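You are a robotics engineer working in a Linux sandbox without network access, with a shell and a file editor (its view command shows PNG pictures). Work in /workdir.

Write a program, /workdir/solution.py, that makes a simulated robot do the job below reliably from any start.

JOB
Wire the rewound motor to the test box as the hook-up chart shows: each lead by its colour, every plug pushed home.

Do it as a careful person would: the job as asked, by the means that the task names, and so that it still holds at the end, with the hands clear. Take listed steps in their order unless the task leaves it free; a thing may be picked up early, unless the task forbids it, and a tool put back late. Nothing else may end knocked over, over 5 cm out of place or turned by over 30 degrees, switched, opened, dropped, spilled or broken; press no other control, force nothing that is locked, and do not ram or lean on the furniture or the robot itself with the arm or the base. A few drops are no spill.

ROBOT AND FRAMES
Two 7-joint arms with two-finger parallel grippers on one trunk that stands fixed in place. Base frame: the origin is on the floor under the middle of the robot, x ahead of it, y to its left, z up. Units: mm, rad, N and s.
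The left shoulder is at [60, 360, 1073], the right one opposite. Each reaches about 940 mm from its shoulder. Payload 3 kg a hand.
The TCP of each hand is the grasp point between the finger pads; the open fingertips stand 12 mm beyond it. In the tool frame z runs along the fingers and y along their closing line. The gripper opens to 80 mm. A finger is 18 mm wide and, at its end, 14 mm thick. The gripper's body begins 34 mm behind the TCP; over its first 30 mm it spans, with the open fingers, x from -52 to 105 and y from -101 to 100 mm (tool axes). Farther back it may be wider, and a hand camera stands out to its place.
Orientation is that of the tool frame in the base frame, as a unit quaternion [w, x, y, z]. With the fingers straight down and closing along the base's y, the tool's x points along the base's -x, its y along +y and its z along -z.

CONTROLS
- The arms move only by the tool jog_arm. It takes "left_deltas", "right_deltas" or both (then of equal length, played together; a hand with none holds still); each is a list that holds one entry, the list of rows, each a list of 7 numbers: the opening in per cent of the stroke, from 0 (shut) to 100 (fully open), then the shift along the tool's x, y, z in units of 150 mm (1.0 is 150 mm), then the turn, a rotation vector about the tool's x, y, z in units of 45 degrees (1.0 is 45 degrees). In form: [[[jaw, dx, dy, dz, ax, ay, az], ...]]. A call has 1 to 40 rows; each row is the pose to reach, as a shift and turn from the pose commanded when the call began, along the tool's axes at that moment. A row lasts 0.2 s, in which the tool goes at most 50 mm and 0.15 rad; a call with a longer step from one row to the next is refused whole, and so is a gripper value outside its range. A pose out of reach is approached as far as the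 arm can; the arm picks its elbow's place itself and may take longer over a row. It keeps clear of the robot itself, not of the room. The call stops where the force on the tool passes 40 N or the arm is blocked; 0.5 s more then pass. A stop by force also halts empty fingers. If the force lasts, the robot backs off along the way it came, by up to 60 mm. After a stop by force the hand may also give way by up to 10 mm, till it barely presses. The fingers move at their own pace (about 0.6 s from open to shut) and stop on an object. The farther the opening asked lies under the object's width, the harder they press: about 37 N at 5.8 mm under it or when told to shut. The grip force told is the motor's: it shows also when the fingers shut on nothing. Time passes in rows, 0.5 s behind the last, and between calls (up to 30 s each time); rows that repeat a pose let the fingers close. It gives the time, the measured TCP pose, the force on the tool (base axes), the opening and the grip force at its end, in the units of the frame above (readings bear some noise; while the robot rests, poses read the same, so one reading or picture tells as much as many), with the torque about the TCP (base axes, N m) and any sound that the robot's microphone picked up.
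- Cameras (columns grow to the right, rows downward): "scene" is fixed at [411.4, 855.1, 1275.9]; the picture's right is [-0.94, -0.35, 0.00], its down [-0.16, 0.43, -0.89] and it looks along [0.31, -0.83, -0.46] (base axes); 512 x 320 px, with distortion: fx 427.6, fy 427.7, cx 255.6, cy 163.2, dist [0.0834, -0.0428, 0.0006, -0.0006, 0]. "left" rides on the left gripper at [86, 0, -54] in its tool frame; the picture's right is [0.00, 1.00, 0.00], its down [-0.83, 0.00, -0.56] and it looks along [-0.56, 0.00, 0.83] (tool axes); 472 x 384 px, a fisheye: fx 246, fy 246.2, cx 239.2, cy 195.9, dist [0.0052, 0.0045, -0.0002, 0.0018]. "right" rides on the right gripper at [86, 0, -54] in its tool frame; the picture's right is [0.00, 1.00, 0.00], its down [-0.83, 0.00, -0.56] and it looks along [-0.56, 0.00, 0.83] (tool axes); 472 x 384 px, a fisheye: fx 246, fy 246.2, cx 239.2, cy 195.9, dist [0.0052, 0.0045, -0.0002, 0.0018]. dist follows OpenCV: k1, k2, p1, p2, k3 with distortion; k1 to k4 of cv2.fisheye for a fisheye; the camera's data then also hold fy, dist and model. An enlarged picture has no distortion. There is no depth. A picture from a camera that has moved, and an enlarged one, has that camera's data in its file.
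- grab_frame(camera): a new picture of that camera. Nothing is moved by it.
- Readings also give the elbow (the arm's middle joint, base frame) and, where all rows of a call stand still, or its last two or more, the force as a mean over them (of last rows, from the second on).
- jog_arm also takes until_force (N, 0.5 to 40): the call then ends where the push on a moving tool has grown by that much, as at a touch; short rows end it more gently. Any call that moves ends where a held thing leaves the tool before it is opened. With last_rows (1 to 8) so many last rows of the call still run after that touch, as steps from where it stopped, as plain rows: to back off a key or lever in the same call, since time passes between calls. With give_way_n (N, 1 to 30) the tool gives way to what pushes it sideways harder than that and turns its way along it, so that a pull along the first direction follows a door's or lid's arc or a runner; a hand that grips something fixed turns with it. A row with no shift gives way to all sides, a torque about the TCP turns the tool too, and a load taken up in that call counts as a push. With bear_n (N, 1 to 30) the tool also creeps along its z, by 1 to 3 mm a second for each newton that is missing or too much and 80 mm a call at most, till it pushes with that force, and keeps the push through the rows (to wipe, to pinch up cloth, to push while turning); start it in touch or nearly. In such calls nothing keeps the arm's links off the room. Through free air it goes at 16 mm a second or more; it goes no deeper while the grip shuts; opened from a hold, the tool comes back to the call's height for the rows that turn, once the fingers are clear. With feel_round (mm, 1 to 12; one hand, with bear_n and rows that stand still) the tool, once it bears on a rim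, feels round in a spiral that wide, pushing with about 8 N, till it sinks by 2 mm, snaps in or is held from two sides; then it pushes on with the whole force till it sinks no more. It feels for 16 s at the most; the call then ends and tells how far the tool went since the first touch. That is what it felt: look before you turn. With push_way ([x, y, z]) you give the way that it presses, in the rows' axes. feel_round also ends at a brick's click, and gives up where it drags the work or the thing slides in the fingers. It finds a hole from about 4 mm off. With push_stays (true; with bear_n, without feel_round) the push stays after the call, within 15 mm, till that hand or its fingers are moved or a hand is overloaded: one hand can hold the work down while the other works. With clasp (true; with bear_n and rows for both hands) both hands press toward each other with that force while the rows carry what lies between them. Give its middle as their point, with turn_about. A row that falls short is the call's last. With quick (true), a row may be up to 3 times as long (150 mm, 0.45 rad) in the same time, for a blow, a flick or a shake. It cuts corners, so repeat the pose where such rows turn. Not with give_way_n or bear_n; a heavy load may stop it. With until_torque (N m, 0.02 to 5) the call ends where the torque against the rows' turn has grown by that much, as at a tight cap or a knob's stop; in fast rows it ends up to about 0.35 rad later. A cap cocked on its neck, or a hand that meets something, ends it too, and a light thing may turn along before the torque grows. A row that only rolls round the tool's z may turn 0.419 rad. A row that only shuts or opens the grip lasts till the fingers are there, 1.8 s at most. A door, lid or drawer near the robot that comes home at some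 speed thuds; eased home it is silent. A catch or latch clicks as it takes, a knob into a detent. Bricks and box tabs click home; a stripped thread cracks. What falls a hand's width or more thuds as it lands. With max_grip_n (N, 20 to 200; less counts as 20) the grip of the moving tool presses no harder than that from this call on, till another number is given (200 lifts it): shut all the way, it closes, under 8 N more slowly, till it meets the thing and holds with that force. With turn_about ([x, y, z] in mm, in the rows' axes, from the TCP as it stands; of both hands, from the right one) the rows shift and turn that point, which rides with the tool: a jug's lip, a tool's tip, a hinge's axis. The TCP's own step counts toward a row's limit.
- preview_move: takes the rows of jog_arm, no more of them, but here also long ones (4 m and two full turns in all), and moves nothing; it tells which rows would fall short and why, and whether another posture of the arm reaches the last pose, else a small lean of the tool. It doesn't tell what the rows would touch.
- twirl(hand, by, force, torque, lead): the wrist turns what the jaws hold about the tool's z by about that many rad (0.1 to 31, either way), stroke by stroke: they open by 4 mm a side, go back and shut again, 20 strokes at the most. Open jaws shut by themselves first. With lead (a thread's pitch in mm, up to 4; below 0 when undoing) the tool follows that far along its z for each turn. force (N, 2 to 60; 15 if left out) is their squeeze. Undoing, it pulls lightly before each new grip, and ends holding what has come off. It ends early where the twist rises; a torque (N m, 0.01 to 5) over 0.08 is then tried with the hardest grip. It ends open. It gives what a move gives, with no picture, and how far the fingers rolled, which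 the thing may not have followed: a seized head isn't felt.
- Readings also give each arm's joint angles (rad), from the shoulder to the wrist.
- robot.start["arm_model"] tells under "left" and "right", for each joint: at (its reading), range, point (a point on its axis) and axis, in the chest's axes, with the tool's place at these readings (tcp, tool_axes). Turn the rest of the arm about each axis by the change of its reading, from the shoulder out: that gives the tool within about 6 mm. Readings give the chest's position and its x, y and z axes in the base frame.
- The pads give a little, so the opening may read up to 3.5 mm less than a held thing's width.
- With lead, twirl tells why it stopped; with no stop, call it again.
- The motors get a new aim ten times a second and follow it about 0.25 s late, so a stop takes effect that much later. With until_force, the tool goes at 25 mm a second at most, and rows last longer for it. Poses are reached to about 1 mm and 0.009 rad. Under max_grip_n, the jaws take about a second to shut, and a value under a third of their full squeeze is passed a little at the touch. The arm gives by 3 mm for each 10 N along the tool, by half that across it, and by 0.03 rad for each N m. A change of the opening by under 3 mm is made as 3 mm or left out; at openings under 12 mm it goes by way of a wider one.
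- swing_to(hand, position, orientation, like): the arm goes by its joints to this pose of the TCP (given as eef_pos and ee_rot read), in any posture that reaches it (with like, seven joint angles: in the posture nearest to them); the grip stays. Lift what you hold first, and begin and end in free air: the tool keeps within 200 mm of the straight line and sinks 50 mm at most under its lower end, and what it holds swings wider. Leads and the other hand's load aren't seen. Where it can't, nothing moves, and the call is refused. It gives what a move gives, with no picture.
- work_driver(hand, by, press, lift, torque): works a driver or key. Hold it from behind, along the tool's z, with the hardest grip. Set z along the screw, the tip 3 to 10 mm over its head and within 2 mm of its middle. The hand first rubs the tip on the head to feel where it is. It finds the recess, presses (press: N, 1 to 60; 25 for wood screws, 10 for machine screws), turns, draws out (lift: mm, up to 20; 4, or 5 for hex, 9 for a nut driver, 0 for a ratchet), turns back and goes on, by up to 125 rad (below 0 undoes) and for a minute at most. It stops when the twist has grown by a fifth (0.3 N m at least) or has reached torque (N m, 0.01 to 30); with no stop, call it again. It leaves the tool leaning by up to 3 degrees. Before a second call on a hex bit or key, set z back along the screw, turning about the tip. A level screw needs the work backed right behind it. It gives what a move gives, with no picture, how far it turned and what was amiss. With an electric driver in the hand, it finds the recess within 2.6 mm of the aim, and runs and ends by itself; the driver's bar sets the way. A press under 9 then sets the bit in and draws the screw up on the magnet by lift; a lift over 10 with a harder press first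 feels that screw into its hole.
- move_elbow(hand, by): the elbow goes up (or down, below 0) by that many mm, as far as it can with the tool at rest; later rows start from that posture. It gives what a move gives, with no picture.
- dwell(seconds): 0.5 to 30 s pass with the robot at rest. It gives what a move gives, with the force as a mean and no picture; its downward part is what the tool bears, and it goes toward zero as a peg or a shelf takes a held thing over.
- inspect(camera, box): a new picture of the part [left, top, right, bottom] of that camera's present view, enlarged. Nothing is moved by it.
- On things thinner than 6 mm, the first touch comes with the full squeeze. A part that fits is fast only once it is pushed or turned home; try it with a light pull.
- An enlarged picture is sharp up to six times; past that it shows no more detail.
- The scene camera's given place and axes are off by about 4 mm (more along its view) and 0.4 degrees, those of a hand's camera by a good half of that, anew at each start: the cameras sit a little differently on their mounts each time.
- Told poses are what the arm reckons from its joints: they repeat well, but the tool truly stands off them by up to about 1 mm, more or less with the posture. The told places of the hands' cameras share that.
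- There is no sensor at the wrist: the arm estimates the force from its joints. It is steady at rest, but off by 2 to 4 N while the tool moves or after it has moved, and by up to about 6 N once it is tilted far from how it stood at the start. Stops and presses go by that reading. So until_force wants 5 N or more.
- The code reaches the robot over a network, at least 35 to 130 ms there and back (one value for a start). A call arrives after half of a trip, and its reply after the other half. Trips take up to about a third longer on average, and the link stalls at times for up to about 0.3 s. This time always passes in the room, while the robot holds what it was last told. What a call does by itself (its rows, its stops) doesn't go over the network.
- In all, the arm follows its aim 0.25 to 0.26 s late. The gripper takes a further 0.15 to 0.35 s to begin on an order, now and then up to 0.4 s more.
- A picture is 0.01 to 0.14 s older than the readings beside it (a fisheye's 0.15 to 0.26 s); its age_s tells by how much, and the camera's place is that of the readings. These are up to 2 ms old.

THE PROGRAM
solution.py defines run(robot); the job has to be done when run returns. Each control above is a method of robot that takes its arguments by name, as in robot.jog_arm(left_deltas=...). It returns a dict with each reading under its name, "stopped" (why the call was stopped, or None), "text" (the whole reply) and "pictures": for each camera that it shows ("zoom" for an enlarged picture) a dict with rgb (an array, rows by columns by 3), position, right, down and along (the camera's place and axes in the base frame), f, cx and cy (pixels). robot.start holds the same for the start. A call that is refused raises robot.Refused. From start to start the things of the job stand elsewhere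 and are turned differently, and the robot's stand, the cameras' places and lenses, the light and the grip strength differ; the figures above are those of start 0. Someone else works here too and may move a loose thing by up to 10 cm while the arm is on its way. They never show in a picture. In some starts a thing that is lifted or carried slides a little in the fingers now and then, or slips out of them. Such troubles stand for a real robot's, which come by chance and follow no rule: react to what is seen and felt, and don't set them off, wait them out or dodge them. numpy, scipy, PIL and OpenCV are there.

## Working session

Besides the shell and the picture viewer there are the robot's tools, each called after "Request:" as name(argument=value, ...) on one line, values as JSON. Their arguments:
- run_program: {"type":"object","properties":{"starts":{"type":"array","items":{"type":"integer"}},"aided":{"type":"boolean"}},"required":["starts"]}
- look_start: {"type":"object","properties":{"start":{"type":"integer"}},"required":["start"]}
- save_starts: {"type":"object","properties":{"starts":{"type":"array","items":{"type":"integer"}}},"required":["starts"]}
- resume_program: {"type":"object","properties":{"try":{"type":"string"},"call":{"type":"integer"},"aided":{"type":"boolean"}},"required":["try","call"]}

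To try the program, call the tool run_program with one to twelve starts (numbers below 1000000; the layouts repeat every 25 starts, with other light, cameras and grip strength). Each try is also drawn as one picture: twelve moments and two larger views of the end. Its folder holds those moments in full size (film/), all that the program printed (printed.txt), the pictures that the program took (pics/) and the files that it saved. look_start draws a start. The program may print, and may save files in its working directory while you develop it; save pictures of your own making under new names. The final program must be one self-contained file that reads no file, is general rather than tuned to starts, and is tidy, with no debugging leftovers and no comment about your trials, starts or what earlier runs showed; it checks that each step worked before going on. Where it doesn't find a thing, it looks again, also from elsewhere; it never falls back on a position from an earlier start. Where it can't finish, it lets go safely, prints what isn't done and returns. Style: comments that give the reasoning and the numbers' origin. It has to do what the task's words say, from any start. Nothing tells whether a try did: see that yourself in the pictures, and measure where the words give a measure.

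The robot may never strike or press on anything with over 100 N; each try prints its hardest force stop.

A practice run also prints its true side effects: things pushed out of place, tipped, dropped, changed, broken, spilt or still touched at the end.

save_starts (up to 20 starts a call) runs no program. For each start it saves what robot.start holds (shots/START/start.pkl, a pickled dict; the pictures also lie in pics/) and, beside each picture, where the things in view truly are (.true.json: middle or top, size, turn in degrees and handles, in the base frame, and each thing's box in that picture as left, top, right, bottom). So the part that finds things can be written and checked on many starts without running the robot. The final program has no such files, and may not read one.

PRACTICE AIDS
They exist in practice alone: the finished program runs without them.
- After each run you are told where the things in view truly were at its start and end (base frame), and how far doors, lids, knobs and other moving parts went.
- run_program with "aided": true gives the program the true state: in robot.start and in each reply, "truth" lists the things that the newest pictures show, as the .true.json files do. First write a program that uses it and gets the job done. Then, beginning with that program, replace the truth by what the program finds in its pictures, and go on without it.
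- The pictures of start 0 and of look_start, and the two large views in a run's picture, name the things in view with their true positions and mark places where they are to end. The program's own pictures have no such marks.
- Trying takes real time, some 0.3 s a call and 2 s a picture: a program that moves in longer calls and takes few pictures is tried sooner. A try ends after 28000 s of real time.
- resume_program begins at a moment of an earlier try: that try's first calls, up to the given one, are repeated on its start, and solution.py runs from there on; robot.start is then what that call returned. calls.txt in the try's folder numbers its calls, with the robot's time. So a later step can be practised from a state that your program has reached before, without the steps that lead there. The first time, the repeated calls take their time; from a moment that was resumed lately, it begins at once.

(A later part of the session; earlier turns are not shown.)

```bash
cd /workdir/dev && cat src/c_bench.py src/c_chart.py; cat lg2.sh
```

```text
# ---------------------------------------------------------------- the bench

PITCH, ROW_GAP = 40.0, 115.0        # between sockets, and between the two rows of six
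SOCKET_RADIUS = 7.0                 # the dark collar round each hole
BOX_HEIGHT = 40.0
TEST, MOTOR = 0, 1                  # the near row and the far row
# Sockets in the bench's own axes, [row, column]; columns count from the robot's left.
SOCKETS = np.array([[[ROW_GAP * row, PITCH * (2.5 - column), 0] for column in range(6)] for row in (TEST, MOTOR)])


def brightness(rgb):
    """Log brightness: its differences do not depend on the exposure."""
    return np.log(rgb.astype(np.float32).mean(-1) + 8)


def find_sockets(view, z):
    """Finds the grid of twelve dark discs near height z. Gives its origin, its yaw and how well it fits."""
    plane = grid(450, 950, -400, 300, z, 1.0)       # all of the bench where both arms could work
    image = view.sample(brightness(view.rgb), plane)
    r = norm(np.mgrid[-12:13, -12:13].T)
    disc = np.clip(r - SOCKET_RADIUS + 0.5, 0, 1).astype(np.float32)
    match = np.pad(cv2.matchTemplate(image, disc, cv2.TM_CCOEFF_NORMED), 12)
    slack = cv2.dilate(match, np.ones((3, 3)))
    best = (-1,)
    for yaw in range(-12, 13, 2):
        for scale in np.arange(0.86, 1.15, 0.02):       # the grid looks larger if it is higher than z
            offsets = np.rint(scale * SOCKETS.reshape(-1, 3) @ turn(Z, yaw).T)[:, :2].astype(int)
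            total = sum(np.roll(slack, -o, (0, 1)) for o in offsets) / 12
            if total.max() > best[0]:
                best = total.max(), offsets + np.unravel_index(total.argmax(), total.shape)
    seen, fits = [], []
    for i, j in np.clip(best[1], 4, np.array(match.shape) - 5):
        patch = match[i - 4:i + 5, j - 4:j + 5]
        peak = np.maximum(patch - 0.8 * patch.max(), 1e-6)
        seen.append(plane[i, j] + [*(np.array(ndimage.center_of_mass(peak)) - 4), 0])
        fits.append(patch.max())
    # As complex numbers, seen = origin + factor * model; the factor holds both yaw and scale.
    model, seen = (np.reshape(a, (-1, 3)) @ (1, 1j, 0) for a in (SOCKETS, seen))
    factor, origin = np.linalg.lstsq(np.column_stack([model, np.ones(12)]), seen, rcond=None)[0]
    log("grid", best[0], min(fits), abs(factor), np.abs(origin + factor * model - seen).max())  #DBG
    origin = view.eye + (np.array([origin.real, origin.imag, z]) - view.eye) / abs(factor)
    return origin, np.degrees(np.angle(factor)), min(fits)


def emptiness(view, socket):
    """Near 1 if a socket's collar is seen whole, 0.5 at most if a plug hides its far side."""
    away = np.degrees(np.arctan2(*(socket - view.eye)[1::-1]))
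    arcs = heading(away + np.add.outer([0, 180], np.linspace(-40, 40, 9)))
    centres = socket + grid(-7, 7.1, -7, 7.1, 0, 1.0).reshape(-1, 1, 1, 3)
    # The box's top is light in every channel and the collar dark in every one; a coloured lead passes for neither.
    outer, inner = (view.sample(brightness(channel(view.rgb, -1, keepdims=True)), centres + (SOCKET_RADIUS + way) * arcs)
                    for channel, way in ((np.min, 1.7), (np.max, -1.7)))
    # The collar is less than half as bright as the box's top, which makes a step of 0.8.
    return np.clip((outer - inner) / 0.8, -1, 1).mean(2).min(1).max()


def box_distance(points, low, high):
    d = np.maximum(np.subtract(low, points), np.subtract(points, high))
    return norm(np.maximum(d, 0)) + np.minimum(d.max(-1), 0)


class Bench:
    """Where the fixed things are, and which sockets hold a plug."""

    # Corners in the bench's axes (origin: the middle of the test row, on the box's top).
    BOXES = [((ROW_GAP * row - 38, -128, -40), (ROW_GAP * row + 30, 128, 0)) for row in (TEST, MOTOR)]
    TABS = [((ROW_GAP * row - 21, -152, -40), (ROW_GAP * row + 13, 152, -33)) for row in (TEST, MOTOR)]
    # The motor is bolted down behind its terminal box, its thin wires run in between.
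    MOTOR_PARTS = [((210, -260, -40), (310, -140, -20)), ((208, -240, -40), (312, -155, 80)),
                   ((250, -300, -40), (270, -155, 35)), ((140, -170, -40), (270, -10, 0))]

    def __init__(self, origin, yaw):
        self.origin, self.R = origin, turn(Z, yaw)
        self.table = origin[2] - BOX_HEIGHT
        self.plugged, self.leads = np.zeros((2, 6), bool), {}
        self.map = grid(*(origin[0] + np.array([-260, 460])), *(origin[1] + np.array([-700, 700])), self.table, 4.0)
        self.chart = np.full(self.map.shape[:2], 999, np.float32)       # distance to the chart's foot
        self.chart_foot = origin + (ROW_GAP + 160, 0, -BOX_HEIGHT)      # till it is seen: somewhere behind the boxes
        self.solids = [origin + block(*zip(low, high)) @ self.R.T for low, high in self.BOXES + self.MOTOR_PARTS[:3]]

    def socket(self, row, column):
        return self.origin + self.R @ SOCKETS[row, column]

    def local(self, points):
        return (points - self.origin) @ self.R

    def cell(self, image, points):
        """Values of an image laid out like self.map, under points."""
        ij = np.clip((points[..., :2] - self.map[0, 0, :2]) / 4.0, 0, np.array(image.shape) - 1)
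        return sample(image, ij[..., ::-1])

    def floor(self, points):
        """Height of the table or the box under points."""
        flat = level(self.local(points)) - 10 * Z
        on_box = np.min([box_distance(flat, *box) for box in self.BOXES], 0) < 0
        return self.table + BOX_HEIGHT * on_box

    def to_seated(self, points, skip=None):
        """Distance from points to the nearest plug that sits in a socket; it stands 40 mm high."""
        b, d = self.local(points), 999.0
        for row, column in np.argwhere(self.plugged):
            if (row, column) != skip:
                off = b - SOCKETS[row, column]
                d = np.minimum(d, np.hypot(norm(off[..., :2]), np.maximum(off[..., 2] - 40, 0)) - 6)
        return d

    def clearance(self, points, skip=None):
        """Distance from points to the nearest fixed thing above the table, or to a seated plug."""
        d = np.min([box_distance(self.local(points), *box) for box in self.BOXES + self.TABS + self.MOTOR_PARTS], 0)
        # The chart leans back by more than one in five.
        chart = self.cell(self.chart, points - 0.2 * (points[..., 2:] - self.table) * X)
        return np.minimum(np.minimum(d, chart), self.to_seated(points, skip))

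    def note_leads(self, views):
        """Brings the map of where each lead lies up to date, as far as the pictures reach."""
        points = self.map + 4 * Z
        shown = np.min([view.sample(np.ones(view.rgb.shape[:2], np.float32), points) for view in views], 0) > 0.99
        for colour in COLOURS:
            there = np.min([view.sample(cv2.dilate(view.likeness(colour), np.ones((3, 3))), points) for view in views], 0) > 0.6
            self.leads[colour] = np.where(shown, there, self.leads.get(colour, False))

    def free_room(self, points, colour):
        """Distance from points on the table to the leads of other colours."""
        taken = np.any([there for other, there in self.leads.items() if other != colour], 0)
        return self.cell(4 * ndimage.distance_transform_edt(~taken).astype(np.float32), points)

    def find_chart(self, views):
        """Marks the large white thing behind the boxes, and all that lies behind it, as taken."""
        taken = np.zeros(self.chart.shape, np.uint8)
        for view in views:
            white = (self.local(self.map)[..., 0] > ROW_GAP + 30) & (view.sample(view.likeness("white"), self.map) > 0.5)
            # Closing fills the print in, opening takes the white lead out.
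            white = ndimage.binary_opening(ndimage.binary_closing(white, np.ones((3, 3))), np.ones((6, 6)))
            labels, count = ndimage.label(white)
            for label in range(1, count + 1):
                if (labels == label).sum() > 300:       # cells of 4 mm: more than 70 mm square
                    taken[labels == label] = 1
        if taken.any():
            cv2.fillConvexPoly(taken, cv2.convexHull(cv2.findNonZero(taken)), 1)
            x, y, _ = self.map[taken > 0].T
            self.chart_foot = np.array([x.min(), y.mean(), self.table])
            self.chart = 4 * ndimage.distance_transform_edt(np.maximum.accumulate(taken, 0) == 0).astype(np.float32) - 6


# ---------------------------------------------------------------- reading the chart

# The chart has a line for each lead: a framed name of a test socket, a bar in the lead's colour, and a framed
# name of a motor socket. The boxes' labels are in the same type, so the names can be compared as pictures.

def lettering(rgb):
    """The dark word in a patch as a unit vector; centred and scaled by its own spread, so that only its shape counts."""
    light = rgb.astype(np.float32).mean(-1)
    ink = ramp(ramp(light, np.percentile(light, 80) + 1, np.percentile(light, 1)), 0.25, 1).astype(np.float32)
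    m = cv2.moments(ink)
    spread = np.sqrt(np.array([m["mu20"], m["mu02"]]) / m["m00"])
    steps = np.stack(np.meshgrid(np.linspace(-2.1, 2.1, 48), np.linspace(-1.8, 1.8, 24)), -1)     # a filled bar ends at 1.7
    word = cv2.GaussianBlur(sample(ink, np.array([m["m10"], m["m01"]]) / m["m00"] + spread * steps), (0, 0), 1.0)
    return unit((word - word.mean()).ravel())


def read_labels(view, origin, yaw):
    """The words in front of the sockets, [row, column]: between the collar and the box's edge."""
    window = -grid(12, 33, -18, 18, 0, 0.5)
    return np.array([[lettering(view.sample(view.rgb, origin + (socket + window) @ turn(Z, yaw).T)) for socket in row]
                     for row in SOCKETS])


def find_frames(rgb):
    """The map into an upright picture from (side: 0 left, 1 right; line: 0 to 5) of the twelve frames, or None."""
    light = cv2.GaussianBlur(brightness(rgb), (0, 0), 0.6)
    ink = cv2.GaussianBlur(light, (0, 0), 2) - light
    frames = []
    for faint in (0.04, 0.025, 0.06, 0.015, 0.09, 0.008):       # how dark a thin line looks depends on the camera's sharpness
        for contour in cv2.findContours((ink > faint).astype(np.uint8), cv2.RETR_LIST, cv2.CHAIN_APPROX_NONE)[0]:
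            middle, sides, _ = cv2.minAreaRect(contour)
            # A frame is about three times as wide as high; as a hole in the ink, it has a positive area.
            if 12 < min(sides) < 50 and 1.8 < max(sides) / min(sides) < 4.5:
                if cv2.contourArea(contour, True) > 0.3 * np.prod(sides) and all(norm(middle - other) > 6 for other in frames):
                    frames.append(np.array(middle))
    # Any four may be the corners; the right four put the other places on frames too. Two frames may be missing.
    places = np.float32([(side, line) for side in (0, 1) for line in range(6)])
    frames = np.float32(sorted(map(tuple, frames[:30])))
    least, best = 14, None
    for four in map(np.array, combinations(frames, 4)):
        to_picture = cv2.getPerspectiveTransform(places[[0, 5, 6, 11]], four[np.lexsort((four[:, 1], (0, 0, 1, 1)))])
        off = norm(cv2.perspectiveTransform(places[:, None], to_picture) - frames)
        misfit = np.minimum(off.min(1), 4).sum()
        if misfit < least and len(set(off.argmin(1))) >= 10:
            least, best = misfit, to_picture
    log("frames", len(frames), least)  #DBG
    return best


def pair_off(fit):
    """For each row of a square table its own column, by the best total; and how much the least harmful swap would lose."""
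    columns = linear_sum_assignment(-fit)[1]
    loss = np.diag(fit[:, columns])[:, None] - fit[:, columns]
    return columns, (loss + loss.T)[~np.eye(len(fit), dtype=bool)].min()


def read_chart(view, labels):
    """By colour, the columns of a lead's sockets in the two rows; None unless the picture leaves no doubt."""
    rgb = np.ascontiguousarray(view.rgb[::-1, ::-1])        # the camera hangs upside down
    to_picture = find_frames(rgb)
    if to_picture is None:
        return None

    def patch(side, line, half_width, half_height):
        places = np.meshgrid(side + half_width * np.linspace(-1, 1, 72), line + half_height * np.linspace(-1, 1, 36))
        return sample(rgb, cv2.perspectiveTransform(np.stack(places, -1), to_picture))

    # Sizes are shares of the frames' spacing. A bar's colour is taken against the paper just under it.
    names = np.array([[lettering(patch(row, line, 0.1, 0.32)) for line in range(6)] for row in (TEST, MOTOR)])
    bars, paper = np.log([[patch(0.22, line + down, 0.04, 0.04).mean((0, 1)) + 8 for line in range(6)] for down in (0, 0.45)])
    tone = bars - paper
    seen = np.column_stack([tone[:, [0, 2]] - tone[:, [1]], np.maximum(tone.min(1), -1)])
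    known = np.array([(*(2 * half * heading(hue)[:2]), -1) for hue, half in HUES.values()] + [(0, 0, -1), (0, 0, 0)])
    lines, sure_of_colours = pair_off(-norm(known[:, None] - seen))
    (test, sure_of_test), (motor, sure_of_motor) = (pair_off(names[row] @ labels[row].T) for row in (TEST, MOTOR))
    log("chart", lines, test, motor, sure_of_colours, sure_of_test, sure_of_motor, [(names[r] @ labels[r].T).max(1).min().round(2) for r in (0, 1)])  #DBG
    read_chart.dbg = names, seen, [patch(row, line, 0.1, 0.32) for row in (0, 1) for line in range(6)]  #DBG
    if min(sure_of_colours, sure_of_test, sure_of_motor) < 0.1:      # a third of what parts the two most alike words
        return None
    return {colour: (int(test[line]), int(motor[line])) for colour, line in zip(COLOURS, lines)}
#!/bin/bash
# events only: lg2.sh run_dir_prefix [from] [to]
f=$(ls -d /workdir/runs/$1*/ | head -1)printed.txt
python3 - $f <<'P' | cut -c1-${W:-150} | sed -n "${2:-1},${3:-400}p"
import sys,re
n=0; out=[]; miss=0; press=0; socks=[]; lastpress=''
for l in open(sys.argv[1]):
    l=re.sub(r' +',' ',l.strip()).replace('[ ','[').replace(' ]',']'); l=re.sub(r' dip -?0 ',' ',l)
    w=l.split(' ')[0]
    if w=='picture': n=int(l.split()[1]); continue
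    if w in('prior','survey','grid','touch','held','close','trailed','gripped','steepen') or l.startswith('heard: snap'): continue
    if w=='stopped':
        if 'changed by as much' in l: continue
        l=re.sub(r'stopped in row.*hand\): ','',l)
    if w=='socket': socks.append(l.split()[-1]); continue
    if w=='hole': hole=l; continue
    if w=='miss': miss+=1; continue
    if w=='poke': continue
    if w=='press': press+=1; lastpress=l.split()[1]; continue
    if w=='DATA':
        l=f"IN {l.split()[1]} clear {','.join(socks)} misses {miss} press {lastpress} err {l[l.index('touch')+6:]} reach {hole.split()[-1]}"; miss=press=0; socks=[]
    if w=='search': l=re.sub(r'^search (\w+) \[.*?\] ',r's ',l); l=re.sub(r'<\w+ ','<',l); l=re.sub(r'\.\d*( |\])(?=[-\d ]|$)',r'\1',l)
    if w in('pick','rest','ready','move'): l=re.sub(r'(\d)\.\d*( |\])',r'\1\2',l)
    if w=='With' and (miss or socks): l+=f' (misses {miss}, clear {socks})'; miss=0; socks=[]
    if w=='=====': print(); print(f'[{n}]',l[6:],end=' | ')
    elif w in('With','check','DONE','stopped','heard:','swing','lay','Traceback'): print(f'\n    [{n}] !',l,end=' ')
    elif w in('IN',): print(f'\n    [{n}]',l,end='')
    else: print(l,end=' | ')
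print()
P
```

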